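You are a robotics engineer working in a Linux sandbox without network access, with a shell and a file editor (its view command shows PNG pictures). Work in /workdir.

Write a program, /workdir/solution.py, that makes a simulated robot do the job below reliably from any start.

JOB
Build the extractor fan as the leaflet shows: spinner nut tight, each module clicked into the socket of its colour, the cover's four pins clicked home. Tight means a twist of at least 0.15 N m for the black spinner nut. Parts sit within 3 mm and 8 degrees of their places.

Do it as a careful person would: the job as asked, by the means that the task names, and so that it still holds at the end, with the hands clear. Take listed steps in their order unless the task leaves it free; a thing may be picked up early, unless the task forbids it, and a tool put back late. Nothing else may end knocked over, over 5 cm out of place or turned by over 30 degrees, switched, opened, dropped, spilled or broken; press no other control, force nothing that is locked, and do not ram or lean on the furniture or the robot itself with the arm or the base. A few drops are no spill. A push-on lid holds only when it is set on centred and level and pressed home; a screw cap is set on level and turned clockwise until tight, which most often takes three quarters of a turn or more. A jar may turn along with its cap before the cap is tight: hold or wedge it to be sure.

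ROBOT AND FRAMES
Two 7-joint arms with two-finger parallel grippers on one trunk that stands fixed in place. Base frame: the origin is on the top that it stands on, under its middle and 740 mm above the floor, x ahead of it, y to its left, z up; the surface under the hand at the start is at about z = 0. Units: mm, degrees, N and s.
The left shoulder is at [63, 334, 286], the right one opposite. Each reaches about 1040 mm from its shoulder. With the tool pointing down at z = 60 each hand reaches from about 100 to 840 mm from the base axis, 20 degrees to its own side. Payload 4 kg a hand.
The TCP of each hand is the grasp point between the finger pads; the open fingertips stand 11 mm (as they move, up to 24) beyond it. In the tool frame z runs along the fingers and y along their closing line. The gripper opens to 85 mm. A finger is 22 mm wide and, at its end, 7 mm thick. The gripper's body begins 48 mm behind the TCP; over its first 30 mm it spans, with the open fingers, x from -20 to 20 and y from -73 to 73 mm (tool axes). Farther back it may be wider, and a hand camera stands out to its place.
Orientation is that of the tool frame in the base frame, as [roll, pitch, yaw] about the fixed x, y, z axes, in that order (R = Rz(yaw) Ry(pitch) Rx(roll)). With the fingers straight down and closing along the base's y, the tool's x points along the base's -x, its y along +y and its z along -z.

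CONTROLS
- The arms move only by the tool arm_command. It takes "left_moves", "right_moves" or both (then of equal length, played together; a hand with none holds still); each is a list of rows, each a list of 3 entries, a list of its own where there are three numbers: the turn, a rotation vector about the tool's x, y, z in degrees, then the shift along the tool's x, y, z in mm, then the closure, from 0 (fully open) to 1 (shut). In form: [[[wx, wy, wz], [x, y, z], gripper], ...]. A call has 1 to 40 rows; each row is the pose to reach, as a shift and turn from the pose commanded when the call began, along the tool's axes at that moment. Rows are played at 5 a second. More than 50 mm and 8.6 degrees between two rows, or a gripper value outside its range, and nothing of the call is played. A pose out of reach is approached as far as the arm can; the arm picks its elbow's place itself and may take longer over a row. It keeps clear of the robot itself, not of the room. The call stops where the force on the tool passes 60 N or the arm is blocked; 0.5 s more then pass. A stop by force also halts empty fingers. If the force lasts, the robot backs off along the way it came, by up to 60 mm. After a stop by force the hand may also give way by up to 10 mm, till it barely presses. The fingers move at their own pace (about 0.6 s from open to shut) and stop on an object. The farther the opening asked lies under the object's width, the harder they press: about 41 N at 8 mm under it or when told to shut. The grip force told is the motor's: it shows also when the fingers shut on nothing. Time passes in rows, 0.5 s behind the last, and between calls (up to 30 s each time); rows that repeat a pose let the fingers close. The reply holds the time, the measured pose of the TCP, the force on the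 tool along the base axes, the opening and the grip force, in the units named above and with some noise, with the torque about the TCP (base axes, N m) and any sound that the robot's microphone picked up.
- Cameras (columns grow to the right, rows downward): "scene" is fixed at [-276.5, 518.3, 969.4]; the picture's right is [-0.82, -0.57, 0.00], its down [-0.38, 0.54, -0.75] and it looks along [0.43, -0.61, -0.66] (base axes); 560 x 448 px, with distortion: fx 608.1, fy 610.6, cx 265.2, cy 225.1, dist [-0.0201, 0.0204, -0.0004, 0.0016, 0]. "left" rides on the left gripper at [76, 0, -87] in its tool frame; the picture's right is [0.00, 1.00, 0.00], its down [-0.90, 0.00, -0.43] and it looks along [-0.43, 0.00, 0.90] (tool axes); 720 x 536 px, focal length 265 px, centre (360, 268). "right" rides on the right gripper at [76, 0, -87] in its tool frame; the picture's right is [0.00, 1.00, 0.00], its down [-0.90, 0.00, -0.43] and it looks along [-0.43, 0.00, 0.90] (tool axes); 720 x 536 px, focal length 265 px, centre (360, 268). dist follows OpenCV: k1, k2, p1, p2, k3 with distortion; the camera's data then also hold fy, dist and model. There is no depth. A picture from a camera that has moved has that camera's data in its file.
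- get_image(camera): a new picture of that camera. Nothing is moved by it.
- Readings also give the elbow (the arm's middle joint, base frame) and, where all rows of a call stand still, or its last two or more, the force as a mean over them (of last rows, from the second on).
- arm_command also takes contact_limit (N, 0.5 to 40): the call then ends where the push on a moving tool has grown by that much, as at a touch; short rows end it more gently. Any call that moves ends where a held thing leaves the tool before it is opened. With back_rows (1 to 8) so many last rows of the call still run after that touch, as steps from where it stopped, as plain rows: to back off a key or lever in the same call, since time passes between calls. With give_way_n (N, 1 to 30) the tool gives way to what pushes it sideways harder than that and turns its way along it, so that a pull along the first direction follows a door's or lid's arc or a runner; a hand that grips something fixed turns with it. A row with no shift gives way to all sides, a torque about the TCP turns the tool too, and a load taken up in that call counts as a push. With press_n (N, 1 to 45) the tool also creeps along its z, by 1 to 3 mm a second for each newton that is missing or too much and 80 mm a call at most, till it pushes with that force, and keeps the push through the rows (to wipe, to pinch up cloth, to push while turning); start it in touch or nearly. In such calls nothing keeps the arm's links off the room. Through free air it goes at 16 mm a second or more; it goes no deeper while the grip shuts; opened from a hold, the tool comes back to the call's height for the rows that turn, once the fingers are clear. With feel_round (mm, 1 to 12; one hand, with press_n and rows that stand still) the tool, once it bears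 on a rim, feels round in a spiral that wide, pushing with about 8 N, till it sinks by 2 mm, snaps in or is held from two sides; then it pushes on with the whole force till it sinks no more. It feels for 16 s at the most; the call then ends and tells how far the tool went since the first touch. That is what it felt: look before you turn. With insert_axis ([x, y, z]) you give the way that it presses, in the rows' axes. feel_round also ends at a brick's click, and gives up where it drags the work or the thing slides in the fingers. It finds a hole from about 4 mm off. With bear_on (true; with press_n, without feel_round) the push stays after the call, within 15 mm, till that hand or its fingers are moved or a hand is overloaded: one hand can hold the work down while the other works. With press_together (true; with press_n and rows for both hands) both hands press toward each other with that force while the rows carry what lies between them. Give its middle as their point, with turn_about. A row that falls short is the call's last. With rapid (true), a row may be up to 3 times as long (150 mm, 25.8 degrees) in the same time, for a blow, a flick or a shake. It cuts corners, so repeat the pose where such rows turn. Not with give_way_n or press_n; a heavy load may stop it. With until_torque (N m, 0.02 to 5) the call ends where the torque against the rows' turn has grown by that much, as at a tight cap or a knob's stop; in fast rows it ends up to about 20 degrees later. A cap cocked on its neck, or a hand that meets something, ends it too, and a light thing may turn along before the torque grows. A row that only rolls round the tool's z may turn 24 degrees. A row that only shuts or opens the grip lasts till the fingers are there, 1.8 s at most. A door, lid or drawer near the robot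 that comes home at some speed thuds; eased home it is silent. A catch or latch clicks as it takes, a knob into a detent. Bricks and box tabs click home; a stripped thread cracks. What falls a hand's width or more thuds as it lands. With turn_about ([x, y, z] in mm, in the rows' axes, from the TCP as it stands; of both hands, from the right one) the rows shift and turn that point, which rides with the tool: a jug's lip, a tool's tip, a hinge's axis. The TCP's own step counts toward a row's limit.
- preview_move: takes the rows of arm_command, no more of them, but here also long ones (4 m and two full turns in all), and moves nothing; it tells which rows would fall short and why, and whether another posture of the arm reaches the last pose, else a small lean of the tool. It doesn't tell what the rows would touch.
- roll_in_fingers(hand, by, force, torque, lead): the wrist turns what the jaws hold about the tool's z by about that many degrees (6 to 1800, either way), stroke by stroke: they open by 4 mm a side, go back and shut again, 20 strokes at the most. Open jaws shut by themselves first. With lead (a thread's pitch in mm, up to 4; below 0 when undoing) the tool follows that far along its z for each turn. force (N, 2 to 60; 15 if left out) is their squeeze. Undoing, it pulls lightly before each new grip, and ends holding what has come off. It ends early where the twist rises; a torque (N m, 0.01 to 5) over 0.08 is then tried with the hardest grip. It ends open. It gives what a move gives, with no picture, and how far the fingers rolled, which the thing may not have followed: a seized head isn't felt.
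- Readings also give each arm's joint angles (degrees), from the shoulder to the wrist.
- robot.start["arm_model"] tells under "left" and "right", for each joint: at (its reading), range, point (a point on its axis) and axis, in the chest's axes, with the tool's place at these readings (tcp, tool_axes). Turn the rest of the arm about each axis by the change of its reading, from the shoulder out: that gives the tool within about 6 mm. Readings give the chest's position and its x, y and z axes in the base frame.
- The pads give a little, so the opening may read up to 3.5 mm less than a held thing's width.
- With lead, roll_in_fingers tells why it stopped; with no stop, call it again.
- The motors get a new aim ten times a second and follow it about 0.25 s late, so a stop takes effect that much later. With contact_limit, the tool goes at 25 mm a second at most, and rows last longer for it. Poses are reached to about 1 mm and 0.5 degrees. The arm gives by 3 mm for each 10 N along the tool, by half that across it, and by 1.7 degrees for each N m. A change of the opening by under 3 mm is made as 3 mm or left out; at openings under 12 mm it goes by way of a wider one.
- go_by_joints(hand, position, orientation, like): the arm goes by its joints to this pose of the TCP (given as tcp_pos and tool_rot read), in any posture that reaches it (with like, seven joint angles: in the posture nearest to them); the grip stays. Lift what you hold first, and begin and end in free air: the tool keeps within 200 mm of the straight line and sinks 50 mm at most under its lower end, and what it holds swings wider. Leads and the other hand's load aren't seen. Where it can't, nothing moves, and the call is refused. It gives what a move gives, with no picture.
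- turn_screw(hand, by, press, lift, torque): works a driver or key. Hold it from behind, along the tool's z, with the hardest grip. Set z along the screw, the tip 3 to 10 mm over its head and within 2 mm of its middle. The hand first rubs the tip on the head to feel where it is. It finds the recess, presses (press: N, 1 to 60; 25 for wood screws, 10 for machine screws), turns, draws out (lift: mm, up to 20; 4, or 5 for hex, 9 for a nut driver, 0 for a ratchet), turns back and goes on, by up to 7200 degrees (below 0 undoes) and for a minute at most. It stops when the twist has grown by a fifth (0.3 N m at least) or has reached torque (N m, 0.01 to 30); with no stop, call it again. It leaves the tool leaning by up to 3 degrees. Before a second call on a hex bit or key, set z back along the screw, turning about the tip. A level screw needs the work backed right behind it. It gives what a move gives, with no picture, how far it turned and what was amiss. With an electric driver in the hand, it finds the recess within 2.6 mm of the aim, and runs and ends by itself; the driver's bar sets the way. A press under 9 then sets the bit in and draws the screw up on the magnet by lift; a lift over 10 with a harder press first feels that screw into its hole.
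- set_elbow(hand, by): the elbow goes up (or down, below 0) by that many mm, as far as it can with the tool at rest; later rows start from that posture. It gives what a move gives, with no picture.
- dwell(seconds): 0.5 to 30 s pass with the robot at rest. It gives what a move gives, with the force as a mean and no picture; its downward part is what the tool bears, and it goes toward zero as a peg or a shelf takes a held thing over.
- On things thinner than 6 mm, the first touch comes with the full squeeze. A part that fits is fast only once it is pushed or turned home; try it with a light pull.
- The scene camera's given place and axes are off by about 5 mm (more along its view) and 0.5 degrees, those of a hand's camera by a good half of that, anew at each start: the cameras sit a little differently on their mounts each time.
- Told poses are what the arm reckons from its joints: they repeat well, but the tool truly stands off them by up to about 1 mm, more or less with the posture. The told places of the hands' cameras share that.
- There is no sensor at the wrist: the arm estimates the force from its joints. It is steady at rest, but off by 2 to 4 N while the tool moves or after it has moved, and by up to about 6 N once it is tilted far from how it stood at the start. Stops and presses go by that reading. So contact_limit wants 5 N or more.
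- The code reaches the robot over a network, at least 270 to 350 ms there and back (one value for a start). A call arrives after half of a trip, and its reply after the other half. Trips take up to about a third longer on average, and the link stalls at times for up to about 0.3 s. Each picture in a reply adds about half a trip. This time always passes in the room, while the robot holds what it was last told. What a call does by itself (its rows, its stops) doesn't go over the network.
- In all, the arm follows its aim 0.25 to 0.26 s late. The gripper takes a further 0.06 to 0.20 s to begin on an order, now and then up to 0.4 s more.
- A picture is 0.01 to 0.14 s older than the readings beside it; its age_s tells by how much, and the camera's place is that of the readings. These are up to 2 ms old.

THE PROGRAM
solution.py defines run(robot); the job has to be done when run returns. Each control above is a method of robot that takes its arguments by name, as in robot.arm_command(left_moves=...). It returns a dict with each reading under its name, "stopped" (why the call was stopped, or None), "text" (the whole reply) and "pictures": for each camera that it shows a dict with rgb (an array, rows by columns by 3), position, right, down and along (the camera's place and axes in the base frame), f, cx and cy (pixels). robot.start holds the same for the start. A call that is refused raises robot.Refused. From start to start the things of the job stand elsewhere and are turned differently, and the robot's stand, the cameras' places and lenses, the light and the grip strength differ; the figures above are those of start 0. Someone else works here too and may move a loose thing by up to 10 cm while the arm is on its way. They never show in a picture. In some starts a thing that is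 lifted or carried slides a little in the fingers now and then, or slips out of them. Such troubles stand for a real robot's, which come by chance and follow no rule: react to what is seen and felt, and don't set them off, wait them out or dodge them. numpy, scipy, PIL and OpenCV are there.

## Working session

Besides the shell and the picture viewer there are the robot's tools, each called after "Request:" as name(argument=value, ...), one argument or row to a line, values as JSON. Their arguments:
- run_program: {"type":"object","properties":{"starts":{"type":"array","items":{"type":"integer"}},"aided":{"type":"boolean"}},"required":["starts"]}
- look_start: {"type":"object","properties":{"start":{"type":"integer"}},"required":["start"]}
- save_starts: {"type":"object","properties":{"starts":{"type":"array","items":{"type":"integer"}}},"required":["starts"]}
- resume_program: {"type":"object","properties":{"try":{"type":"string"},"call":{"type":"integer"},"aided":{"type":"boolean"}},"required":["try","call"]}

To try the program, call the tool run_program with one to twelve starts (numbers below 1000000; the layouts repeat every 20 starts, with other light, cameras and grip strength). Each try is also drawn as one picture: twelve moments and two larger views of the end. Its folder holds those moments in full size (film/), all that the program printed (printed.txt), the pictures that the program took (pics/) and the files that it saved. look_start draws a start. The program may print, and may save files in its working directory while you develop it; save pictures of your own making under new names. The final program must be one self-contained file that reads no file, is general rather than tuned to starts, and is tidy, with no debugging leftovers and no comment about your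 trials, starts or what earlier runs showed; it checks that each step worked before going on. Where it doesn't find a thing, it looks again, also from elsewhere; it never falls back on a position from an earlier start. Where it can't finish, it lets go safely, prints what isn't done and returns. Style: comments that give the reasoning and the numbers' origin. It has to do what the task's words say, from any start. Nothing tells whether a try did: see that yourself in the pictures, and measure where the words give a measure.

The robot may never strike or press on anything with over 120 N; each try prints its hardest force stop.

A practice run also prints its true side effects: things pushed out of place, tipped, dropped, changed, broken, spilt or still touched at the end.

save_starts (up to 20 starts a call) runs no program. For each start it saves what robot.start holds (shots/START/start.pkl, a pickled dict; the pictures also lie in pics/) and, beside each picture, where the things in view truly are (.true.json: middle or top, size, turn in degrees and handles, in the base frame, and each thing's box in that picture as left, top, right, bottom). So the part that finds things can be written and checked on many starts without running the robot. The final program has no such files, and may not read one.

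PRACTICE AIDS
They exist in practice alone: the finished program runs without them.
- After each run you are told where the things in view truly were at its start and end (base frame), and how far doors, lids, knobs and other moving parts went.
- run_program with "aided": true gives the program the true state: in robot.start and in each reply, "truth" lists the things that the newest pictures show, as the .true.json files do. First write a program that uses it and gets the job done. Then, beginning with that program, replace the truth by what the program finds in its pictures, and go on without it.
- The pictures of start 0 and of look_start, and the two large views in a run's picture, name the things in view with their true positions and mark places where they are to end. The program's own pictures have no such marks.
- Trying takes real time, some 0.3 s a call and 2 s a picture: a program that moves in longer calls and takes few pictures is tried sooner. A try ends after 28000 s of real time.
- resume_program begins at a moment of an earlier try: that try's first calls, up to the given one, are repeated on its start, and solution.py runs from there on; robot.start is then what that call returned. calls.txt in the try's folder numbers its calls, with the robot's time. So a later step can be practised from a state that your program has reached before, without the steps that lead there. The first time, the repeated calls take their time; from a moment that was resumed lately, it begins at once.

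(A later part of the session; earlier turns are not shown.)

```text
truly, at the start (base frame, mm): fan motor middle [415.0, -10.0, 42.0], turned -90.0 degrees; fan impeller middle [227.0, 60.0, 21.0], turned -90.0 degrees; louvred fan cover middle [331.0, -420.0, 38.0], turned -90.0 degrees; black spinner nut middle [415.0, -90.0, 17.0], turned -90.0 degrees; blue timer module middle [195.0, -28.0, 22.0], turned -90.0 degrees; green humidity module middle [195.0, -84.0, 22.0], turned -90.0 degrees; orange terminal module middle [245.0, -28.0, 22.0], turned -90.0 degrees; red fuse module middle [245.0, -84.0, 22.0], turned -90.0 degrees; grey push pin middle [201.0, -355.0, 25.0], turned -90.0 degrees; grey push pin middle [201.0, -400.0, 25.0], turned -90.0 degrees; grey push pin middle [201.0, -445.0, 25.0], turned -90.0 degrees; grey push pin middle [201.0, -490.0, 25.0], turned -90.0 degrees; yellow t-shirt middle [489.0, -667.0, 39.0], its own corners (two of the hem, then the upper outer ends) [[482.0, -747.0, 6.0], [466.0, -671.0, 5.0], [587.0, -652.0, 5.0], [414.0, -726.0, 7.0]], the middle of its top edge [543.0, -575.0, 6.0], 17% lying open; extractor fan leaflet middle [580.0, -253.0, 133.0], turned -93.0 degrees; folded green t-shirt middle [456.0, 265.0, 40.0], turned -89.0 degrees; shallow washing basket middle [498.0, -676.0, 43.0], turned -91.0 degrees
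truly, at the end (base frame, mm): fan motor middle [415.0, -10.0, 42.0], turned -90.0 degrees; fan impeller middle [227.0, 60.0, 21.0], turned -90.0 degrees; louvred fan cover middle [266.0, -210.0, 79.0], turned -90.0 degrees; black spinner nut middle [415.0, -90.0, 17.0], turned -90.0 degrees; blue timer module middle [195.0, -28.0, 22.0], turned -90.0 degrees; green humidity module middle [195.0, -84.0, 22.0], turned -90.0 degrees; orange terminal module middle [245.0, -28.0, 22.0], turned -90.0 degrees; red fuse module middle [245.0, -84.0, 22.0], turned -90.0 degrees; grey push pin middle [266.0, -277.0, 90.0], turned -44.0 degrees; grey push pin middle [332.0, -211.0, 90.0], turned 175.0 degrees; grey push pin middle [266.0, -145.0, 90.0], turned 163.0 degrees; grey push pin middle [200.0, -486.0, 35.0], turned -110.0 degrees; fan housing middle [266.0, -211.0, 49.0], turned -90.0 degrees; brown work board middle [315.0, -210.0, 25.0], turned -90.0 degrees; yellow t-shirt middle [489.0, -667.0, 39.0], its own corners (two of the hem, then the upper outer ends) [[482.0, -747.0, 6.0], [466.0, -671.0, 5.0], [587.0, -652.0, 5.0], [414.0, -726.0, 7.0]], the middle of its top edge [543.0, -575.0, 6.0], 17% lying open; shallow washing basket middle [498.0, -676.0, 43.0], turned -91.0 degrees
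[0] plan B
[66] drop pin 1 at [ 203. -397.  170.]
[67] pin 1: the pin 1 slipped out of the fingers
[99] pin 1: the pin 1 has to be turned over first
[101] pin 1: the right hand did not arrive: it fell short
[104] pin 1: the right hand did not arrive: it fell short
[107] pin 1: the right hand did not arrive: it fell short
[167] drop pin 2 at [ 234. -305.  169.]
[168] pin 2: the pin 2 slipped out of the fingers
[278] drop pin 3 at [ 202. -490.  170.]
[279] pin 3: the pin 3 slipped out of the fingers
[434] pin 3: the pin 3 was not found
[611] pin 3: the pin 3 was not found
[790] pin 3: the pin 3 was not found
[967] pin 3: the pin 3 was not found
[1140] pin 3: the pin 3 was not found
[1140] pin 3: FAILED
[1152] drop pin 4 at [ 201. -356.   78.]
[1153] pin 4: the pin 4 slipped out of the fingers
[1196] real 2855 cpu 182 fitted 4

start 25: the program ran to its end; ended at 100 s after 55 calls; force stops 0; side effects: none; picture: runs/028_start25/film.png
truly, at the start (base frame, mm): fan motor middle [415.0, -10.0, 42.0], turned -90.0 degrees; fan impeller middle [227.0, 60.0, 21.0], turned -90.0 degrees; louvred fan cover middle [331.0, -420.0, 38.0], turned -90.0 degrees; black spinner nut middle [415.0, -90.0, 17.0], turned -90.0 degrees; blue timer module middle [195.0, -28.0, 22.0], turned -90.0 degrees; green humidity module middle [195.0, -84.0, 22.0], turned -90.0 degrees; orange terminal module middle [245.0, -28.0, 22.0], turned -90.0 degrees; red fuse module middle [245.0, -84.0, 22.0], turned -90.0 degrees; grey push pin middle [201.0, -355.0, 25.0], turned -90.0 degrees; grey push pin middle [201.0, -400.0, 25.0], turned -90.0 degrees; grey push pin middle [201.0, -445.0, 25.0], turned -90.0 degrees; grey push pin middle [201.0, -490.0, 25.0],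 turned -90.0 degrees; extractor fan leaflet middle [593.0, -246.0, 133.0], turned -88.0 degrees; yellow t-shirt middle [440.0, -661.0, 39.0], its own corners (two of the hem, then the upper outer ends) [[433.0, -742.0, 6.0], [417.0, -666.0, 5.0], [539.0, -647.0, 5.0], [365.0, -720.0, 7.0]], the middle of its top edge [495.0, -570.0, 6.0], 18% lying open; fan housing middle [265.0, -210.0, 49.0], turned -90.0 degrees; brown work board middle [315.0, -210.0, 25.0], turned -90.0 degrees
truly, at the end (base frame, mm): fan motor middle [415.0, -10.0, 42.0], turned -90.0 degrees; fan impeller middle [227.0, 60.0, 21.0], turned -90.0 degrees; louvred fan cover middle [332.0, -419.0, 38.0], turned -90.0 degrees; black spinner nut middle [415.0, -90.0, 17.0], turned -90.0 degrees; blue timer module middle [195.0, -28.0, 22.0], turned -90.0 degrees; green humidity module middle [195.0, -84.0, 22.0], turned -90.0 degrees; orange terminal module middle [245.0, -28.0, 22.0], turned -90.0 degrees; red fuse module middle [245.0, -84.0, 22.0], turned -90.0 degrees; grey push pin middle [201.0, -355.0, 25.0], turned -90.0 degrees; grey push pin middle [201.0, -400.0, 25.0], turned -90.0 degrees; grey push pin middle [201.0, -445.0, 25.0], turned -90.0 degrees; grey push pin middle [201.0, -490.0, 25.0], turned -90.0 degrees; fan housing middle [265.0, -210.0, 49.0], turned -90.0 degrees; brown work board middle [315.0, -210.0, 25.0], turned -90.0 degrees; folded green t-shirt middle [456.0, 265.0, 40.0], turned -89.0 degrees; folded blue t-shirt middle [454.0, 257.0, 19.0], turned -91.0 degrees
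[0] plan B
[45] cover: the cover slipped out of the fingers
[47] cover: no hand can look at [ 330. -414.   30.]
[49] cover: no hand can look at [ 330. -414.   30.]
[51] cover: no hand can look at [ 330. -414.   30.]
[53] cover: no hand can look at [ 330. -414.   30.]
[55] cover: no hand can look at [ 330. -414.   30.]
[55] cover: FAILED
[55] real 105 cpu 7 fitted 0

start 26: the program ran to its end; ended at 1408 s after 665 calls; force stops 0; side effects: none; picture: runs/028_start26/film.png
truly, at the start (base frame, mm): fan motor middle [415.0, -10.0, 42.0], turned -90.0 degrees; fan impeller middle [227.0, 60.0, 21.0], turned -90.0 degrees; louvred fan cover middle [331.0, -420.0, 38.0], turned -90.0 degrees; black spinner nut middle [415.0, -90.0, 17.0], turned -90.0 degrees; blue timer module middle [195.0, -28.0, 22.0], turned -90.0 degrees; green humidity module middle [195.0, -84.0, 22.0], turned -90.0 degrees; orange terminal module middle [245.0, -28.0, 22.0], turned -90.0 degrees; red fuse module middle [245.0, -84.0, 22.0], turned -90.0 degrees; grey push pin middle [201.0, -355.0, 25.0], turned -90.0 degrees; grey push pin middle [201.0, -400.0, 25.0], turned -90.0 degrees; grey push pin middle [201.0, -445.0, 25.0], turned -90.0 degrees; extractor fan leaflet middle [576.0, -230.0, 133.0], turned -92.0 degrees; yellow t-shirt middle [430.0, -662.0, 39.0], its own corners (two of the hem, then the upper outer ends) [[424.0, -743.0, 6.0], [407.0, -667.0, 5.0], [529.0, -648.0, 5.0], [356.0, -721.0, 7.0]], the middle of its top edge [485.0, -571.0, 6.0], 17% lying open; shallow washing basket middle [440.0, -672.0, 43.0], turned -91.0 degrees; fan housing middle [265.0, -210.0, 49.0], turned -90.0 degrees; brown work board middle [315.0, -210.0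, 25.0], turned -90.0 degrees
truly, at the end (base frame, mm): fan motor middle [415.0, -10.0, 42.0], turned -90.0 degrees; fan impeller middle [227.0, 60.0, 21.0], turned -90.0 degrees; louvred fan cover middle [266.0, -210.0, 79.0], turned -89.0 degrees; black spinner nut middle [415.0, -90.0, 17.0], turned -90.0 degrees; blue timer module middle [195.0, -28.0, 22.0], turned -90.0 degrees; green humidity module middle [195.0, -84.0, 22.0], turned -90.0 degrees; orange terminal module middle [245.0, -28.0, 22.0], turned -90.0 degrees; red fuse module middle [245.0, -84.0, 22.0], turned -90.0 degrees; grey push pin middle [332.0, -209.0, 90.0], turned -23.0 degrees; grey push pin middle [251.0, -136.0, 106.0], turned 45.0 degrees; grey push pin middle [200.0, -212.0, 90.0], turned 44.0 degrees; grey push pin middle [267.0, -277.0, 90.0], turned -46.0 degrees; fan housing middle [266.0, -211.0, 49.0], turned -89.0 degrees; brown work board middle [315.0, -210.0, 25.0], turned -90.0 degrees; yellow t-shirt middle [430.0, -662.0, 39.0], its own corners (two of the hem, then the upper outer ends) [[424.0, -743.0, 6.0], [407.0, -667.0, 5.0], [529.0, -648.0, 5.0], [356.0, -721.0, 7.0]], the middle of its top edge [485.0, -571.0, 6.0], 17% lying open; shallow washing basket middle [440.0, -672.0, 43.0], turned -91.0 degrees
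[0] plan B
[50] cover: the cover is no longer where it was seen
[88] drop pin 1 at [ 217. -336.  170.]
[89] pin 1: the pin 1 slipped out of the fingers
[138] drop pin 2 at [ 265. -140.  170.]
[139] pin 2: the pin 2 slipped out of the fingers
[256] pin 2: the pin 2 was not found
[335] pin 2: the pin 2 was not found
[430] pin 2: the pin 2 was not found
[473] pin 2: the pin 2 was not found
[538] pin 2: the pin 2 was not found
[538] pin 2: FAILED
[551] drop pin 3 at [ 201. -450.   78.]
[552] pin 3: the pin 3 slipped out of the fingers
[567] pin 3: the left hand did not arrive: it fell short
[622] drop pin 4 at [ 266. -276.  170.]
[623] pin 4: the pin 4 slipped out of the fingers
[661] real 1761 cpu 148 fitted 4

start 27: the program ran to its end; ended at 760 s after 378 calls; force stops 0; side effects: none; picture: runs/028_start27/film.png
truly, at the start (base frame, mm): fan motor middle [415.0, -10.0, 42.0], turned -90.0 degrees; fan impeller middle [227.0, 60.0, 21.0], turned -90.0 degrees; louvred fan cover middle [331.0, -420.0, 38.0], turned -90.0 degrees; black spinner nut middle [415.0, -90.0, 17.0], turned -90.0 degrees; blue timer module middle [195.0, -28.0, 22.0], turned -90.0 degrees; green humidity module middle [195.0, -84.0, 22.0], turned -90.0 degrees; orange terminal module middle [245.0, -28.0, 22.0], turned -90.0 degrees; red fuse module middle [245.0, -84.0, 22.0], turned -90.0 degrees; grey push pin middle [201.0, -355.0, 25.0], turned -90.0 degrees; grey push pin middle [201.0, -400.0, 25.0], turned -90.0 degrees; grey push pin middle [201.0, -445.0, 25.0], turned -90.0 degrees; grey push pin middle [201.0, -490.0, 25.0], turned -90.0 degrees; yellow t-shirt middle [451.0, -669.0, 39.0], its own corners (two of the hem, then the upper outer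 ends) [[447.0, -750.0, 6.0], [428.0, -674.0, 5.0], [549.0, -652.0, 5.0], [378.0, -730.0, 7.0]], the middle of its top edge [503.0, -577.0, 6.0], 17% lying open; shallow washing basket middle [461.0, -678.0, 43.0], turned -90.0 degrees; extractor fan leaflet middle [569.0, -196.0, 133.0], turned -90.0 degrees; fan housing middle [265.0, -210.0, 49.0], turned -90.0 degrees
truly, at the end (base frame, mm): fan motor middle [266.0, -220.0, 44.0], turned -88.0 degrees; fan impeller middle [267.0, -230.0, 50.0], turned -143.0 degrees; louvred fan cover middle [331.0, -419.0, 38.0], turned -90.0 degrees; black spinner nut middle [257.0, -219.0, 74.0], turned 51.0 degrees; blue timer module middle [195.0, -28.0, 22.0], turned -90.0 degrees; green humidity module middle [195.0, -84.0, 22.0], turned -90.0 degrees; orange terminal module middle [245.0, -28.0, 22.0], turned -90.0 degrees; red fuse module middle [245.0, -84.0, 22.0], turned -90.0 degrees; grey push pin middle [201.0, -355.0, 25.0], turned -90.0 degrees; grey push pin middle [201.0, -400.0, 25.0], turned -90.0 degrees; grey push pin middle [201.0, -445.0, 25.0], turned -90.0 degrees; grey push pin middle [201.0, -490.0, 25.0], turned -90.0 degrees; fan housing middle [266.0, -211.0, 49.0], turned -90.0 degrees; brown work board middle [315.0, -210.0, 25.0], turned -90.0 degrees; yellow t-shirt middle [451.0, -669.0, 39.0], its own corners (two of the hem, then the upper outer ends) [[447.0, -750.0, 6.0], [428.0, -674.0, 5.0], [549.0, -652.0, 5.0], [378.0, -730.0, 7.0]], the middle of its top edge [503.0, -577.0, 6.0], 17% lying open; shallow washing basket middle [461.0, -678.0, 43.0], turned -90.0 degrees
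[0] plan C
[37] drop motor at [399. -30. 184.]
[38] motor: the motor slipped out of the fingers
[74] drop impeller at [230.  35. 161.]
[75] impeller: the impeller slipped out of the fingers
[112] drop nut at [ 267. -213.  151.]
[113] nut: the nut slipped out of the fingers
[138] nut: the nut has to be turned over first
[163] nut: the nut has to be turned over first
[234] nut: the nut does not go in
[294] nut: the nut does not go in
[347] nut: the nut is not seen in its place
[347] nut: FAILED
[362] drop cover at [ 323. -396.  192.]
[363] cover: the cover slipped out of the fingers
[366] cover: no hand can look at [ 323. -397.   29.]
[368] cover: no hand can look at [ 323. -397.   29.]
[370] cover: no hand can look at [ 323. -397.   29.]
[372] cover: no hand can look at [ 323. -397.   29.]
[374] cover: no hand can look at [ 323. -397.   29.]
[374] cover: FAILED
[374] real 1113 cpu 62 fitted 2

start 28: the program ran to its end; ended at 938 s after 411 calls; force stops 0; side effects: none; picture: runs/028_start28/film.png
truly, at the start (base frame, mm): fan motor middle [415.0, -10.0, 42.0], turned -90.0 degrees; fan impeller middle [227.0, 60.0, 21.0], turned -90.0 degrees; louvred fan cover middle [331.0, -420.0, 38.0], turned -90.0 degrees; black spinner nut middle [415.0, -90.0, 17.0], turned -90.0 degrees; blue timer module middle [195.0, -28.0, 22.0], turned -90.0 degrees; green humidity module middle [195.0, -84.0, 22.0], turned -90.0 degrees; orange terminal module middle [245.0, -28.0, 22.0], turned -90.0 degrees; red fuse module middle [245.0, -84.0, 22.0], turned -90.0 degrees; grey push pin middle [201.0, -355.0, 25.0], turned -90.0 degrees; grey push pin middle [201.0, -400.0, 25.0], turned -90.0 degrees; grey push pin middle [201.0, -445.0, 25.0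], turned -90.0 degrees; grey push pin middle [201.0, -490.0, 25.0], turned -90.0 degrees; extractor fan leaflet middle [577.0, -164.0, 133.0], turned -92.0 degrees; yellow t-shirt middle [445.0, -669.0, 39.0], its own corners (two of the hem, then the upper outer ends) [[440.0, -750.0, 6.0], [422.0, -674.0, 5.0], [543.0, -653.0, 5.0], [372.0, -730.0, 7.0]], the middle of its top edge [498.0, -577.0, 6.0], 17% lying open; shallow washing basket middle [455.0, -678.0, 43.0], turned -90.0 degrees; folded green t-shirt middle [456.0, 265.0, 40.0], turned -89.0 degrees
truly, at the end (base frame, mm): fan motor middle [415.0, -9.0, 42.0], turned -90.0 degrees; fan impeller middle [227.0, 61.0, 21.0], turned -90.0 degrees; louvred fan cover middle [266.0, -210.0, 79.0], turned -90.0 degrees; black spinner nut middle [415.0, -89.0, 17.0], turned -90.0 degrees; blue timer module middle [195.0, -28.0, 22.0], turned -90.0 degrees; green humidity module middle [195.0, -83.0, 22.0], turned -90.0 degrees; grey push pin middle [267.0, -276.0, 90.0], turned -44.0 degrees; grey push pin middle [332.0, -210.0, 90.0], turned 24.0 degrees; grey push pin middle [200.0, -210.0, 90.0], turned 0.0 degrees; grey push pin middle [401.0, -447.0, 18.0], turned 69.0 degrees; fan housing middle [266.0, -210.0, 49.0], turned -90.0 degrees; brown work board middle [315.0, -209.0, 25.0], turned -90.0 degrees; yellow t-shirt middle [445.0, -669.0, 39.0], its own corners (two of the hem, then the upper outer ends) [[440.0, -750.0, 6.0], [422.0, -674.0, 5.0], [543.0, -653.0, 5.0], [372.0, -730.0, 7.0]], the middle of its top edge [498.0, -577.0, 6.0], 17% lying open; shallow washing basket middle [455.0, -678.0, 43.0], turned -90.0 degrees; extractor fan leaflet middle [577.0, -164.0, 133.0], turned -92.0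 degrees
[0] plan B
[61] drop pin 1 at [ 330. -206.  172.]
[62] pin 1: the pin 1 slipped out of the fingers
[116] drop pin 2 at [ 244. -259.  170.]
[117] pin 2: the pin 2 slipped out of the fingers
[154] pin 2: the pin 2 has to be turned over first
[186] pin 2: the fingers closed on 0 mm, not on the pin 2
[225] pin 2: the pin 2 is no longer where it was seen
[261] pin 2: the left hand did not arrive: it fell short
[286] pin 2: the fingers closed on 0 mm, not on the pin 2
[286] pin 2: FAILED
[300] drop pin 3 at [ 204. -447.  148.]
[301] pin 3: the pin 3 slipped out of the fingers
[313] pin 3: the left hand did not arrive: it fell short
[364] drop pin 4 at [ 202. -355.  169.]
[365] pin 4: the pin 4 slipped out of the fingers
[407] real 1244 cpu 64 fitted 4

start 29: the program ran to its end; ended at 1007 s after 451 calls; force stops 0; side effects: none; picture: runs/028_start29/film.png
truly, at the start (base frame, mm): fan motor middle [415.0, -10.0, 42.0], turned -90.0 degrees; fan impeller middle [227.0, 60.0, 21.0], turned -90.0 degrees; louvred fan cover middle [331.0, -420.0, 38.0], turned -90.0 degrees; black spinner nut middle [415.0, -90.0, 17.0], turned -90.0 degrees; blue timer module middle [195.0, -28.0, 22.0], turned -90.0 degrees; green humidity module middle [195.0, -84.0, 22.0], turned -90.0 degrees; orange terminal module middle [245.0, -28.0, 22.0], turned -90.0 degrees; red fuse module middle [245.0, -84.0, 22.0], turned -90.0 degrees; grey push pin middle [201.0, -355.0, 25.0], turned -90.0 degrees; grey push pin middle [201.0, -400.0, 25.0], turned -90.0 degrees; grey push pin middle [201.0, -445.0, 25.0], turned -90.0 degrees; grey push pin middle [201.0, -490.0, 25.0], turned -90.0 degrees; yellow t-shirt middle [436.0, -657.0, 39.0], its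 own corners (two of the hem, then the upper outer ends) [[430.0, -737.0, 6.0], [413.0, -661.0, 5.0], [534.0, -641.0, 5.0], [362.0, -717.0, 7.0]], the middle of its top edge [489.0, -565.0, 6.0], 17% lying open; shallow washing basket middle [445.0, -666.0, 43.0], turned -90.0 degrees; extractor fan leaflet middle [586.0, -180.0, 133.0], turned -89.0 degrees; fan housing middle [265.0, -210.0, 49.0], turned -90.0 degrees
truly, at the end (base frame, mm): fan motor middle [265.0, -211.0, 46.0], turned -92.0 degrees; fan impeller middle [265.0, -212.0, 58.0], turned -92.0 degrees; louvred fan cover middle [331.0, -420.0, 38.0], turned -90.0 degrees; black spinner nut middle [415.0, -90.0, 17.0], turned -90.0 degrees; blue timer module middle [325.0, -157.0, 66.0], turned -91.0 degrees; green humidity module middle [322.0, -269.0, 66.0], turned -90.0 degrees; orange terminal module middle [209.0, -153.0, 66.0], turned -92.0 degrees; red fuse module middle [206.0, -265.0, 66.0], turned -91.0 degrees; grey push pin middle [201.0, -355.0, 25.0], turned -90.0 degrees; grey push pin middle [201.0, -400.0, 25.0], turned -90.0 degrees; grey push pin middle [201.0, -445.0, 25.0], turned -90.0 degrees; grey push pin middle [201.0, -490.0, 25.0], turned -90.0 degrees; fan housing middle [265.0, -211.0, 49.0], turned -92.0 degrees; brown work board middle [315.0, -210.0, 25.0], turned -90.0 degrees; extractor fan leaflet middle [586.0, -180.0, 133.0], turned -89.0 degrees; folded green t-shirt middle [456.0, 265.0, 40.0], turned -89.0 degrees
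[0] plan A
[85] drop red module at [ 225. -175.  160.]
[86] red module: the red module slipped out of the fingers
[124] red module: the red module has to be turned over first
[175] drop green module at [195. -84. 138.]
[176] green module: the green module slipped out of the fingers
[220] drop orange module at [ 212. -132.  159.]
[221] orange module: the orange module slipped out of the fingers
[248] orange module: the orange module has to be turned over first
[284] orange module: the orange module has to be turned over first
[285] orange module: the orange module slipped out of the fingers
[310] orange module: the orange module has to be turned over first
[365] drop blue module at [259. -91. 160.]
[366] blue module: the blue module slipped out of the fingers
[403] blue module: the blue module has to be turned over first
[447] real 1358 cpu 77 fitted 6

start 30: the program ran to its end; ended at 1967 s after 880 calls; force stops 0; side effects: none; picture: runs/028_start30/film.png
truly, at the start (base frame, mm): fan motor middle [415.0, -10.0, 42.0], turned -90.0 degrees; fan impeller middle [227.0, 60.0, 21.0], turned -90.0 degrees; louvred fan cover middle [331.0, -420.0, 38.0], turned -90.0 degrees; black spinner nut middle [415.0, -90.0, 17.0], turned -90.0 degrees; blue timer module middle [195.0, -28.0, 22.0], turned -90.0 degrees; green humidity module middle [195.0, -84.0, 22.0], turned -90.0 degrees; orange terminal module middle [245.0, -28.0, 22.0], turned -90.0 degrees; red fuse module middle [245.0, -84.0, 22.0], turned -90.0 degrees; grey push pin middle [201.0, -355.0, 25.0], turned -90.0 degrees; grey push pin middle [201.0, -400.0, 25.0], turned -90.0 degrees; grey push pin middle [201.0, -445.0, 25.0], turned -90.0 degrees; grey push pin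 middle [201.0, -490.0, 25.0], turned -90.0 degrees; extractor fan leaflet middle [586.0, -235.0, 133.0], turned -93.0 degrees; yellow t-shirt middle [444.0, -668.0, 39.0], its own corners (two of the hem, then the upper outer ends) [[439.0, -749.0, 6.0], [422.0, -673.0, 5.0], [543.0, -653.0, 5.0], [371.0, -728.0, 7.0]], the middle of its top edge [498.0, -576.0, 6.0], 17% lying open; shallow washing basket middle [454.0, -677.0, 43.0], turned -90.0 degrees; folded green t-shirt middle [456.0, 265.0, 40.0], turned -89.0 degrees
truly, at the end (base frame, mm): fan motor middle [415.0, -10.0, 42.0], turned -90.0 degrees; fan impeller middle [227.0, 60.0, 21.0], turned -90.0 degrees; louvred fan cover middle [266.0, -210.0, 79.0], turned -90.0 degrees; black spinner nut middle [415.0, -90.0, 17.0], turned -90.0 degrees; blue timer module middle [195.0, -28.0, 22.0], turned -90.0 degrees; green humidity module middle [195.0, -84.0, 22.0], turned -90.0 degrees; orange terminal module middle [245.0, -28.0, 22.0], turned -90.0 degrees; red fuse module middle [245.0, -84.0, 22.0], turned -90.0 degrees; grey push pin middle [332.0, -211.0, 90.0], turned -13.0 degrees; grey push pin middle [324.0, -420.0, 18.0], turned -105.0 degrees; grey push pin middle [200.0, -211.0, 90.0], turned 82.0 degrees; grey push pin middle [160.0, -403.0, 9.0], turned 51.0 degrees; fan housing middle [266.0, -211.0, 49.0], turned -90.0 degrees; brown work board middle [315.0, -210.0, 25.0], turned -90.0 degrees; yellow t-shirt middle [444.0, -668.0, 39.0], its own corners (two of the hem, then the upper outer ends) [[439.0, -749.0, 6.0], [422.0, -673.0, 5.0], [543.0, -653.0, 5.0], [371.0, -728.0, 7.0]], the middle of its top edge [498.0, -576.0, 6.0], 17% lying open; shallow washing basket middle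 [454.0, -677.0, 43.0], turned -90.0 degrees
[0] plan B
[64] drop pin 1 at [ 202. -355.   78.]
[65] pin 1: the pin 1 slipped out of the fingers
[114] drop pin 2 at [ 221. -325.  169.]
[115] pin 2: the pin 2 slipped out of the fingers
[145] pin 2: the fingers closed on 0 mm, not on the pin 2
[169] pin 2: the pin 2 has to be turned over first
[197] pin 2: the pin 2 has to be turned over first
[226] pin 2: the pin 2 has to be turned over first
[254] pin 2: the fingers closed on 0 mm, not on the pin 2
[254] pin 2: FAILED
[267] drop pin 3 at [ 204. -447.   78.]
[268] pin 3: the pin 3 slipped out of the fingers
[283] pin 3: the left hand did not arrive: it fell short
[302] pin 3: the pin 3 is no longer where it was seen
[369] drop pin 4 at [ 208. -466.  168.]
[370] pin 4: the pin 4 slipped out of the fingers
[473] pin 4: the pin 4 was not found
[561] pin 4: the pin 4 was not found
[624] pin 4: the pin 4 was not found
[737] pin 4: the pin 4 was not found
[873] pin 4: the pin 4 was not found
[873] pin 4: FAILED
[876] real 2482 cpu 194 fitted 3

start 31: the program ran to its end; ended at 797 s after 393 calls; force stops 0; side effects: none; picture: runs/028_start31/film.png
truly, at the start (base frame, mm): fan motor middle [415.0, -10.0, 42.0], turned -90.0 degrees; fan impeller middle [227.0, 60.0, 21.0], turned -90.0 degrees; louvred fan cover middle [331.0, -420.0, 38.0], turned -90.0 degrees; black spinner nut middle [415.0, -90.0, 17.0], turned -90.0 degrees; blue timer module middle [195.0, -28.0, 22.0], turned -90.0 degrees; green humidity module middle [195.0, -84.0, 22.0], turned -90.0 degrees; orange terminal module middle [245.0, -28.0, 22.0], turned -90.0 degrees; red fuse module middle [245.0, -84.0, 22.0], turned -90.0 degrees; grey push pin middle [201.0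, -355.0, 25.0], turned -90.0 degrees; grey push pin middle [201.0, -400.0, 25.0], turned -90.0 degrees; grey push pin middle [201.0, -445.0, 25.0], turned -90.0 degrees; grey push pin middle [201.0, -490.0, 25.0], turned -90.0 degrees; extractor fan leaflet middle [585.0, -136.0, 133.0], turned -89.0 degrees; yellow t-shirt middle [410.0, -669.0, 39.0], its own corners (two of the hem, then the upper outer ends) [[406.0, -750.0, 6.0], [388.0, -674.0, 5.0], [508.0, -651.0, 5.0], [338.0, -730.0, 7.0]], the middle of its top edge [462.0, -576.0, 6.0], 17% lying open; shallow washing basket middle [420.0, -678.0, 43.0], turned -89.0 degrees; fan housing middle [265.0, -210.0, 49.0], turned -90.0 degrees
truly, at the end (base frame, mm): fan motor middle [265.0, -212.0, 46.0], turned -89.0 degrees; fan impeller middle [265.0, -211.0, 58.0], turned -88.0 degrees; louvred fan cover middle [331.0, -421.0, 38.0], turned -90.0 degrees; black spinner nut middle [415.0, -91.0, 17.0], turned -90.0 degrees; blue timer module middle [322.0, -154.0, 66.0], turned -88.0 degrees; green humidity module middle [324.0, -266.0, 66.0], turned -88.0 degrees; orange terminal module middle [206.0, -157.0, 66.0], turned -89.0 degrees; red fuse module middle [208.0, -269.0, 66.0], turned -91.0 degrees; grey push pin middle [201.0, -355.0, 25.0], turned -90.0 degrees; grey push pin middle [201.0, -400.0, 25.0], turned -90.0 degrees; grey push pin middle [201.0, -445.0, 25.0], turned -90.0 degrees; grey push pin middle [201.0, -490.0, 25.0], turned -90.0 degrees; fan housing middle [265.0, -211.0, 49.0], turned -89.0 degrees; brown work board middle [315.0, -211.0, 25.0], turned -90.0 degrees; yellow t-shirt middle [410.0, -669.0, 39.0], its own corners (two of the hem, then the upper outer ends)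 [[406.0, -750.0, 6.0], [388.0, -674.0, 5.0], [508.0, -651.0, 5.0], [338.0, -730.0, 7.0]], the middle of its top edge [462.0, -576.0, 6.0], 17% lying open; extractor fan leaflet middle [585.0, -136.0, 133.0], turned -89.0 degrees
[0] plan A
[87] drop red module at [ 219. -199.  160.]
[88] red module: the red module slipped out of the fingers
[152] drop green module at [193. -84. 138.]
[153] green module: the green module slipped out of the fingers
[201] drop orange module at [ 205. -157.  103.]
[202] orange module: the orange module slipped out of the fingers
[229] orange module: the orange module is no longer where it was seen
[258] orange module: the orange module has to be turned over first
[288] orange module: the orange module has to be turned over first
[348] drop blue module at [194. -29.  68.]
[349] blue module: the blue module slipped out of the fingers
[389] real 1116 cpu 54 fitted 6

start 32: the program ran to its end; ended at 334 s after 145 calls; force stops 0; side effects: none; picture: runs/028_start32/film.png
truly, at the start (base frame, mm): fan motor middle [415.0, -10.0, 42.0], turned -90.0 degrees; fan impeller middle [227.0, 60.0, 21.0], turned -90.0 degrees; louvred fan cover middle [331.0, -420.0, 38.0], turned -90.0 degrees; black spinner nut middle [415.0, -90.0, 17.0], turned -90.0 degrees; blue timer module middle [195.0, -28.0, 22.0], turned -90.0 degrees; green humidity module middle [195.0, -84.0, 22.0], turned -90.0 degrees; orange terminal module middle [245.0, -28.0, 22.0], turned -90.0 degrees; red fuse module middle [245.0, -84.0, 22.0], turned -90.0 degrees; grey push pin middle [201.0, -355.0, 25.0], turned -90.0 degrees; grey push pin middle [201.0, -400.0, 25.0], turned -90.0 degrees; grey push pin middle [201.0, -445.0,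 25.0], turned -90.0 degrees; grey push pin middle [201.0, -490.0, 25.0], turned -90.0 degrees; extractor fan leaflet middle [592.0, -141.0, 133.0], turned -92.0 degrees; yellow t-shirt middle [458.0, -657.0, 39.0], its own corners (two of the hem, then the upper outer ends) [[452.0, -738.0, 6.0], [435.0, -662.0, 5.0], [556.0, -642.0, 5.0], [384.0, -717.0, 7.0]], the middle of its top edge [511.0, -565.0, 6.0], 17% lying open; shallow washing basket middle [468.0, -666.0, 43.0], turned -90.0 degrees; fan housing middle [265.0, -210.0, 49.0], turned -90.0 degrees
truly, at the end (base frame, mm): fan motor middle [415.0, -10.0, 42.0], turned -90.0 degrees; fan impeller middle [227.0, 60.0, 21.0], turned -90.0 degrees; louvred fan cover middle [331.0, -421.0, 38.0], turned -90.0 degrees; black spinner nut middle [415.0, -90.0, 17.0], turned -90.0 degrees; blue timer module middle [195.0, -28.0, 22.0], turned -90.0 degrees; green humidity module middle [195.0, -84.0, 22.0], turned -90.0 degrees; orange terminal module middle [245.0, -28.0, 22.0], turned -90.0 degrees; red fuse module middle [245.0, -84.0, 22.0], turned -90.0 degrees; grey push pin middle [201.0, -355.0, 25.0], turned -90.0 degrees; grey push pin middle [201.0, -400.0, 25.0], turned -90.0 degrees; grey push pin middle [201.0, -445.0, 25.0], turned -90.0 degrees; grey push pin middle [201.0, -490.0, 25.0], turned -90.0 degrees; brown work board middle [315.0, -210.0, 25.0], turned -90.0 degrees; fan housing middle [265.0, -210.0, 49.0], turned -90.0 degrees; folded green t-shirt middle [456.0, 265.0, 40.0], turned -89.0 degrees; folded blue t-shirt middle [454.0, 257.0, 19.0], turned -91.0 degrees
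[0] plan B
[48] cover: the cover slipped out of the fingers
[65] cover: the cover is no longer where it was seen
[85] cover: the cover is no longer where it was seen
[105] cover: the cover is no longer where it was seen
[125] cover: the cover is no longer where it was seen
[145] cover: the cover is no longer where it was seen
[145] cover: FAILED
[145] real 356 cpu 14 fitted 0
```

```bash
cd /workdir; cat > dev/p.sh <<'E'
#!/bin/bash
# p.sh run start from to [width]
awk -v a=$3 -v b=$4 '/^#/{k=substr($1,2)+0} k>=a && k<=b' /workdir/runs/$(printf %03d $((10#$1)))_start$2/log.txt | sed 's/ q\[[^]]*\]//; s/move<travel<//; s/<fit_part//; s/stopped in row [0-9]* ([a-z]* hand): //; s/[a-z]* hand out of reach, approached as far as the arm can/OOR/; s/ F\[[^]]*\]//; s/^#\([0-9]*\) [0-9.]* /#\1 /; s/  */ /g' | uniq | cut -c1-${5:-150}
E
chmod +x dev/p.sh; dev/p.sh 28 32 40 85; echo; dev/p.sh 28 25 43 47
```

```text
#41 r look_at [288.9, -407.2, 191.6] y161 w85.2 
 true louvred fan [331.0, -420.0, 38.0] yaw -90.0 tilt 0
 recognised cover n42 at [ 329.9 -420.2 9.4] yaw 0.2 tilt 0
#43 r take [329.9, -420.3, 103.7] y-180 w48.0 
 true louvred fan [331.0, -420.0, 38.0] yaw -90.0 tilt 0
 fit take COVER n44 sup 1.00 shown 1.00 at [ 329.8 -420.6 9.4] yaw 0.2 tilt 0.0 moved [-0.1 -0.3 -0. ]
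 fit take COVER n44 sup 1.00 shown 0.77 at [ 329.8 -420.9 9.4] yaw 0.2 tilt 0.0 moved [-0. -0.3 -0. ]
#45 r move<take [329.8, -421.0, 96.0] y-180 w48.0 
#46 r lower<take [329.5, -420.3, 76.8] y-180 w48.0 7 
#47 r open_to<take [329.5, -420.3, 77.1] y-180 w34.0 
#48 r move<rise<take [329.8, -421.3, 98.5] y-180 w0.0 the held thing left the tool; the commanded pose is now the measured one
cover: the cover slipped out of the fingers
#49 r move<withdraw<recover [329.3, -421.0, 158.4] y-180 w0.0 
#50 r look_at [228.8, -231.6, 192.9] y-150 w0.0 
 true louvred fan [331.0, -421.0, 38.0] yaw -90.0 tilt 0
 fit track HOUSING n51 sup 1.00 shown 1.00 at [ 264.4 -210.6 53.9] yaw 0.4 tilt 0.0 moved [0.4 0.4 0.1]
#52 r look_at [336.6, -423.3, 148.7] y162 w0.0 
 true louvred fan [331.0, -421.0, 38.0] yaw -90.0 tilt 0
#54 r look_at [328.3, -427.0, 148.8] y71 w0.0 
 true louvred fan [331.0, -421.0, 38.0] yaw -90.0 tilt 0
#56 r look_at [331.9, -417.3, 150.0] y-140 w0.0 
#57 r look_at [332.5, -415.5, 148.8] y-109 w0.0 
 true louvred fan [331.0, -421.0, 38.0] yaw -90.0 tilt 0
#59 r make_way [389.6, -750.0, 279.6] y128 w0.0 
#60 r make_way [389.8, -749.6, 279.8] y128 w0.0 
#61 l look_at [301.2, -339.7, 110.0] y110 w85.2 
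 true louvred fan [331.0, -421.0, 38.0] yaw -90.0 tilt 0
 made out cover n62 score 0.85 [ 330. -421.3 38.1] tilt 0 axis -0
#63 l make_way [390.1, 200.1, 279.4] y158 w85.2 
#64 r take [329.4, -420.8, 104.0] y-180 w48.5 
 true louvred fan [331.0, -421.0, 38.0] yaw -90.0 tilt 0
 fit take COVER n65 sup 0.37 shown 1.00 at [ 329.9 -421.2 9.3] yaw -0.1 tilt 0.2 moved [-0.1 0.1 -0.3]
cover: the cover is no longer where it was seen
#66 r move<withdraw<recover [329.3, -420.8, 163.5] y-180 w48.5 
#67 r make_way [390.4, -583.3, 279.7] y142 w48.5 
#68 l look_at [250.7, -173.3, 193.1] y111 w85.2 
 true louvred fan [331.0, -421.0, 38.0] yaw -90.0 tilt 0
 fit track HOUSING n69 sup 1.00 shown 1.00 at [ 265.2 -209.8 53. ] yaw -0.1 tilt 0.0 moved [ 0.8 0.8 -0.9]
#70 l make_way [390.2, -13.2, 280.0] y134 w85.2 
#71 r look_at [335.4, -423.1, 148.6] y161 w48.5 
 true louvred fan [331.0, -421.0, 38.0] yaw -90.0 tilt 0
#73 r look_at [328.4, -427.6, 148.1] y71 w48.5 
 true louvred fan [331.0, -421.0, 38.0] yaw -90.0 tilt 0
#75 l make_way [390.3, 118.6, 279.4] y147 w85.2 
#76 r look_at [331.9, -417.3, 148.8] y-140 w48.5 
#77 r look_at [332.2, -414.9, 149.1] y-109 w48.5 
 true louvred fan [331.0, -421.0, 38.0] yaw -90.0 tilt 0
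#79 r make_way [388.8, -737.1, 280.3] y129 w48.5 
#80 r make_way [388.7, -737.2, 280.1] y129 w48.5 
#81 l look_at [296.4, -327.1, 94.1] y110 w85.2 
 true louvred fan [331.0, -421.0, 38.0] yaw -90.0 tilt 0
 made out cover n82 score 0.88 [ 330.2 -421.4 38. ] tilt 0 axis -36
#83 l make_way [390.7, 199.6, 280.4] y158 w85.2 
#84 r take [330.4, -421.6, 104.1] y180 w48.5 
 true louvred fan [331.0, -421.0, 38.0] yaw -90.0 tilt 0
 fit take COVER n85 sup 0.39 shown 0.96 at [ 329.3 -421.4 8.9] yaw 0.0 tilt 0.2 moved [-0.8 -0.1 -0.6]
cover: the cover is no longer where it was seen

#43 r open_to<take [330.9, -419.7, 77.6] y-180 w33.9 
#44 r move<rise<take [331.4, -420.1, 99.4] y-180 w33.9 
#45 r set_in [329.4, -414.4, 192.7] y-180 w0.0 the held thing left the tool; the commanded pose is now the measured one
cover: the cover slipped out of the fingers
#46 r look_at [230.1, -231.2, 194.6] y-150 w0.0 
 true louvred fan [332.0, -419.0, 38.0] yaw -90.0 tilt 0
 fit track HOUSING n47 sup 1.00 shown 1.00 at [ 265.5 -211. 53.9] yaw 0.0 tilt 0.0 moved [ 0.2 -0.4 -0. ]
cover: no hand can look at [ 330. -414. 30.]
```

```bash
cd /workdir; f(){ dev/p.sh "$@" | grep -v "look_at\|make_way\|raise_elbow\|fit track" | uniq; }; f 28 28 117 290 140
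```

```text
#117 r set_in [243.5, -258.7, 170.1] y-159 w0.0 
pin 2: the pin 2 slipped out of the fingers
 true grey push pi [266.0, -326.0, 23.0] yaw -170.0 tilt 180
 made out pin 2 n132 score 0.22
 true grey push pi [266.0, -326.0, 23.0] yaw -170.0 tilt 180
 recognised pin 2 n135 at [ 275.1 -333.3 11.6] yaw -0.2 tilt 0
 true grey push pi [266.0, -326.0, 23.0] yaw -170.0 tilt 180
 made out pin 2 n146 score 0.73 [ 266.1 -325.1 25.1] tilt 179 axis 60
#148 r take [279.1, -385.7, 166.2] y-122 w32.1 
#149 r take [261.7, -340.3, 77.4] y-105 w32.1 
 true grey push pi [266.0, -326.0, 23.0] yaw -170.0 tilt 180
 fit take PIN n150 sup 0.51 shown 1.00 at [ 265.4 -326. 39.5] yaw 3.0 tilt 179.4 moved [-0.6 -0.8 0.4]
 fit take PIN n150 sup 0.91 shown 1.00 at [ 265.3 -325.8 39.5] yaw 2.9 tilt 179.4 moved [-0.1 0.2 -0. ]
#151 r move<take [261.3, -340.4, 70.0] y-105 w32.1 
#152 r lower<take [261.7, -340.4, 37.2] y-105 w32.1 7 
#153 r open_to<take [261.6, -340.3, 37.3] y-105 w17.6 
#154 r move<rise<take [261.0, -340.5, 59.4] y-105 w17.6 
pin 2: the pin 2 has to be turned over first
#155 r set_down [260.2, -340.4, 150.4] y-105 w17.6 
#157 r set_down [310.1, -406.0, 150.3] y-180 w17.6 
#158 r set_down [319.9, -420.5, 150.2] y165 w17.6 
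#159 r lower<travel<set_down [320.1, -420.4, 57.0] y165 w17.6 12 
#160 r lower<set_down<recover [320.0, -419.9, 34.7] y165 w17.6 7 touch
#161 r open_to<let_go<set_down [320.0, -419.9, 34.6] y165 w32.1 
#162 r move<rise<let_go [320.4, -419.9, 64.9] y165 w32.1 
 true grey push pi [309.0, -410.0, 18.0] yaw 73.0 tilt 90
 made out pin 2 n180 score 0.65 [ 309.5 -408.4 18.9] tilt 90 axis 165
#182 r take [303.6, -405.9, 66.6] y165 w32.1 
 true grey push pi [309.0, -410.0, 18.0] yaw 73.0 tilt 90
 fit take PIN n183 sup 0.63 shown 1.00 at [ 324.1 -413.3 20.6] yaw -196.5 tilt 90.0 moved [ 1.1 -1.3 1.7]
 fit take PIN n183 sup 0.74 shown 1.00 at [ 323.9 -412.9 20.6] yaw -196.9 tilt 90.0 moved [-0.2 0.4 0. ]
#184 r move<take [304.1, -407.3, 60.0] y163 w32.1 
#185 r lower<take [304.5, -406.7, 43.9] y163 w32.1 7 
#186 r open_to<take [305.9, -407.0, 50.1] y163 w0.0 
pin 2: the fingers closed on 0 mm, not on the pin 2
#187 r move<withdraw<recover [303.4, -407.0, 69.3] y163 w0.0 the held thing left the tool; the commanded pose is now the measured one
 true grey push pi [307.0, -419.0, 18.0] yaw 73.0 tilt 90
 made out pin 2 n205 score 0.57
 true grey push pi [307.0, -419.0, 18.0] yaw 73.0 tilt 90
 recognised pin 2 n208 at [ 306.8 -417.8 11.6] yaw 0.4 tilt 0
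 true grey push pi [307.0, -419.0, 18.0] yaw 73.0 tilt 90
 made out pin 2 n222 score 0.68 [ 307.9 -417.3 19.2] tilt 85 axis 163
#224 r take [301.5, -415.2, 67.9] y162 w32.1 
 true grey push pi [400.0, -448.0, 18.0] yaw 71.0 tilt 90
 fit take PIN n225 sup 0.00 shown 1.00 at [ 321.7 -416.7 17.7] yaw -194.1 tilt 85.2 moved [ 0.6 4.8 -0.3]
pin 2: the pin 2 is no longer where it was seen
#226 r move<withdraw<recover [302.3, -415.2, 128.5] y162 w32.1 
 true grey push pi [400.0, -448.0, 18.0] yaw 71.0 tilt 90
 made out pin 2 n244 score 0.76 [ 400.4 -447.1 19. ] tilt 90 axis 161
 true grey push pi [400.0, -448.0, 18.0] yaw 71.0 tilt 90
 made out pin 2 n259 score 0.70 [ 400.8 -447.2 19.5] tilt 85 axis 161
#261 l take [360.9, -379.9, 149.9] y69 w32.1 OOR: row 12 (row 12: joint 4 at its end (1 is at the shoulder); short by 5.0 mm and 6.0 degrees
pin 2: the left hand did not arrive: it fell short
 true grey push pi [400.0, -448.0, 18.0] yaw 71.0 tilt 90
 made out pin 2 n280 score 0.68 [ 400.3 -446.7 19. ] tilt 93 axis 161
#282 r take [393.5, -444.5, 66.1] y161 w32.1 
 true grey push pi [400.0, -448.0, 18.0] yaw 71.0 tilt 90
 fit take PIN n283 sup 0.65 shown 1.00 at [ 413.9 -452.7 21.4] yaw -200.8 tilt 92.7 moved [ 0.4 -1.4 1.7]
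 fit take PIN n283 sup 0.72 shown 1.00 at [ 414. -452.5 21.4] yaw -200.8 tilt 92.7 moved [ 0.1 0.2 -0. ]
#284 r move<take [394.4, -445.1, 59.7] y159 w32.1 
#285 r lower<take [394.1, -444.7, 44.0] y159 w32.1 7 
#286 r open_to<take [395.5, -445.2, 50.0] y159 w0.0 
pin 2: the fingers closed on 0 mm, not on the pin 2
pin 2: FAILED
#287 r move<withdraw<recover [394.0, -445.2, 68.7] y159 w0.0 the held thing left the tool; the commanded pose is now the measured one
 true grey push pi [401.0, -447.0, 18.0] yaw 69.0 tilt 90
```

```bash
cd /workdir; f(){ dev/p.sh "$@" | grep -v "look_at\|make_way\|raise_elbow\|fit track" | uniq; }; f 28 30 115 256 140 | grep -v "move<\|let_go" | uniq
```

```text
#115 l set_in [220.6, -325.1, 168.6] y75 w0.0 
pin 2: the pin 2 slipped out of the fingers
 true grey push pi [288.0, -389.0, 18.0] yaw -93.0 tilt 90
 made out pin 2 n128 score 0.76 [ 287.5 -387.9 19.2] tilt 96 axis 179
 true grey push pi [288.0, -389.0, 18.0] yaw -93.0 tilt 90
 made out pin 2 n139 score 0.79 [ 287.6 -388. 18.8] tilt 93 axis 177
#141 r take [279.8, -393.7, 69.4] y178 w31.9 
 true grey push pi [288.0, -389.0, 18.0] yaw -93.0 tilt 90
 fit take PIN n142 sup 0.70 shown 1.00 at [ 302.8 -388.6 20. ] yaw -182.6 tilt 92.9 moved [1.2 0.1 0.4]
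 fit take PIN n142 sup 0.83 shown 1.00 at [ 302.7 -388.9 20. ] yaw -183.2 tilt 92.9 moved [-0.2 -0.3 0. ]
#144 r lower<take [282.0, -394.2, 42.1] y178 w31.9 7 
#145 r open_to<take [282.5, -396.1, 48.9] y177 w0.0 
pin 2: the fingers closed on 0 mm, not on the pin 2
 true grey push pi [289.0, -390.0, 18.0] yaw -92.0 tilt 90
 made out pin 2 n162 score 0.80 [ 288.3 -389.3 18.9] tilt 91 axis 177
#164 r take [279.2, -394.5, 70.3] y177 w31.9 
 true grey push pi [289.0, -390.0, 18.0] yaw -92.0 tilt 90
 fit take PIN n165 sup 0.69 shown 1.00 at [ 302.8 -389.8 19.1] yaw -182.3 tilt 90.8 moved [0.6 0.2 0.1]
 fit take PIN n165 sup 0.79 shown 1.00 at [ 302.7 -389.9 19.1] yaw -182.4 tilt 90.8 moved [-0.1 -0.1 0. ]
#167 r lower<take [282.6, -395.2, 41.3] y178 w31.9 7 
#168 r open_to<take [282.5, -395.1, 41.4] y178 w17.1 
pin 2: the pin 2 has to be turned over first
#170 r set_down [320.8, -420.3, 155.9] y165 w17.1 
#171 r lower<travel<set_down [319.8, -419.6, 62.9] y165 w17.1 12 
#172 r lower<set_down<recover [320.7, -420.1, 42.3] y165 w17.1 7 touch
 true grey push pi [325.0, -425.0, 18.0] yaw -105.0 tilt 90
 made out pin 2 n190 score 0.81 [ 324.4 -424.8 18.3] tilt 90 axis 166
#192 r take [316.2, -423.6, 66.1] y166 w30.7 
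 true grey push pi [325.0, -425.0, 18.0] yaw -105.0 tilt 90
 fit take PIN n193 sup 0.71 shown 1.00 at [ 338.7 -428.4 18.8] yaw -194.8 tilt 89.9 moved [ 0.8 -0.1 0.5]
 fit take PIN n193 sup 0.86 shown 1.00 at [ 338.6 -428.4 18.8] yaw -194.6 tilt 89.9 moved [-0.1 -0.1 0. ]
#195 r lower<take [318.3, -422.7, 42.6] y165 w30.7 7 
#196 r open_to<take [318.4, -422.7, 42.5] y165 w16.7 
pin 2: the pin 2 has to be turned over first
#198 r set_down [319.7, -419.9, 63.6] y165 w16.7 
#199 r lower<set_down<recover [320.3, -419.9, 42.7] y165 w16.7 7 touch
 true grey push pi [327.0, -421.0, 18.0] yaw -105.0 tilt 90
 made out pin 2 n219 score 0.74 [ 326.4 -420.5 18.5] tilt 94 axis 165
#221 r take [319.8, -417.3, 65.1] y165 w30.7 
 true grey push pi [327.0, -421.0, 18.0] yaw -105.0 tilt 90
 fit take PIN n222 sup 0.65 shown 1.00 at [ 340.6 -424.1 20.1] yaw -194.9 tilt 93.7 moved [ 0.7 -0.1 0.7]
 fit take PIN n222 sup 0.82 shown 1.00 at [ 340.5 -424.4 20.1] yaw -195.4 tilt 93.7 moved [-0.2 -0.3 0. ]
#224 r lower<take [320.4, -419.4, 42.7] y165 w30.7 7 
#225 r open_to<take [320.5, -419.5, 42.8] y165 w16.7 
pin 2: the pin 2 has to be turned over first
#227 r set_down [319.9, -420.3, 63.6] y165 w16.7 
#228 r lower<set_down<recover [320.0, -419.8, 43.2] y165 w16.7 7 touch
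 true grey push pi [324.0, -423.0, 18.0] yaw -105.0 tilt 90
 made out pin 2 n248 score 0.75 [ 322.9 -422.8 18.4] tilt 92 axis 166
#250 r take [315.0, -420.8, 65.7] y166 w30.4 
 true grey push pi [324.0, -423.0, 18.0] yaw -105.0 tilt 90
 fit take PIN n251 sup 0.63 shown 1.00 at [ 337.3 -426.5 19.7] yaw -195.1 tilt 92.4 moved [ 0.8 -0.2 0.7]
 fit take PIN n251 sup 0.90 shown 1.00 at [ 337.1 -426.6 19.7] yaw -195.2 tilt 92.4 moved [-0.1 -0.1 0. ]
#253 r lower<take [316.0, -421.8, 42.2] y165 w30.4 7 
#254 r open_to<take [317.1, -421.6, 50.0] y165 w0.0 
pin 2: the fingers closed on 0 mm, not on the pin 2
pin 2: FAILED
```

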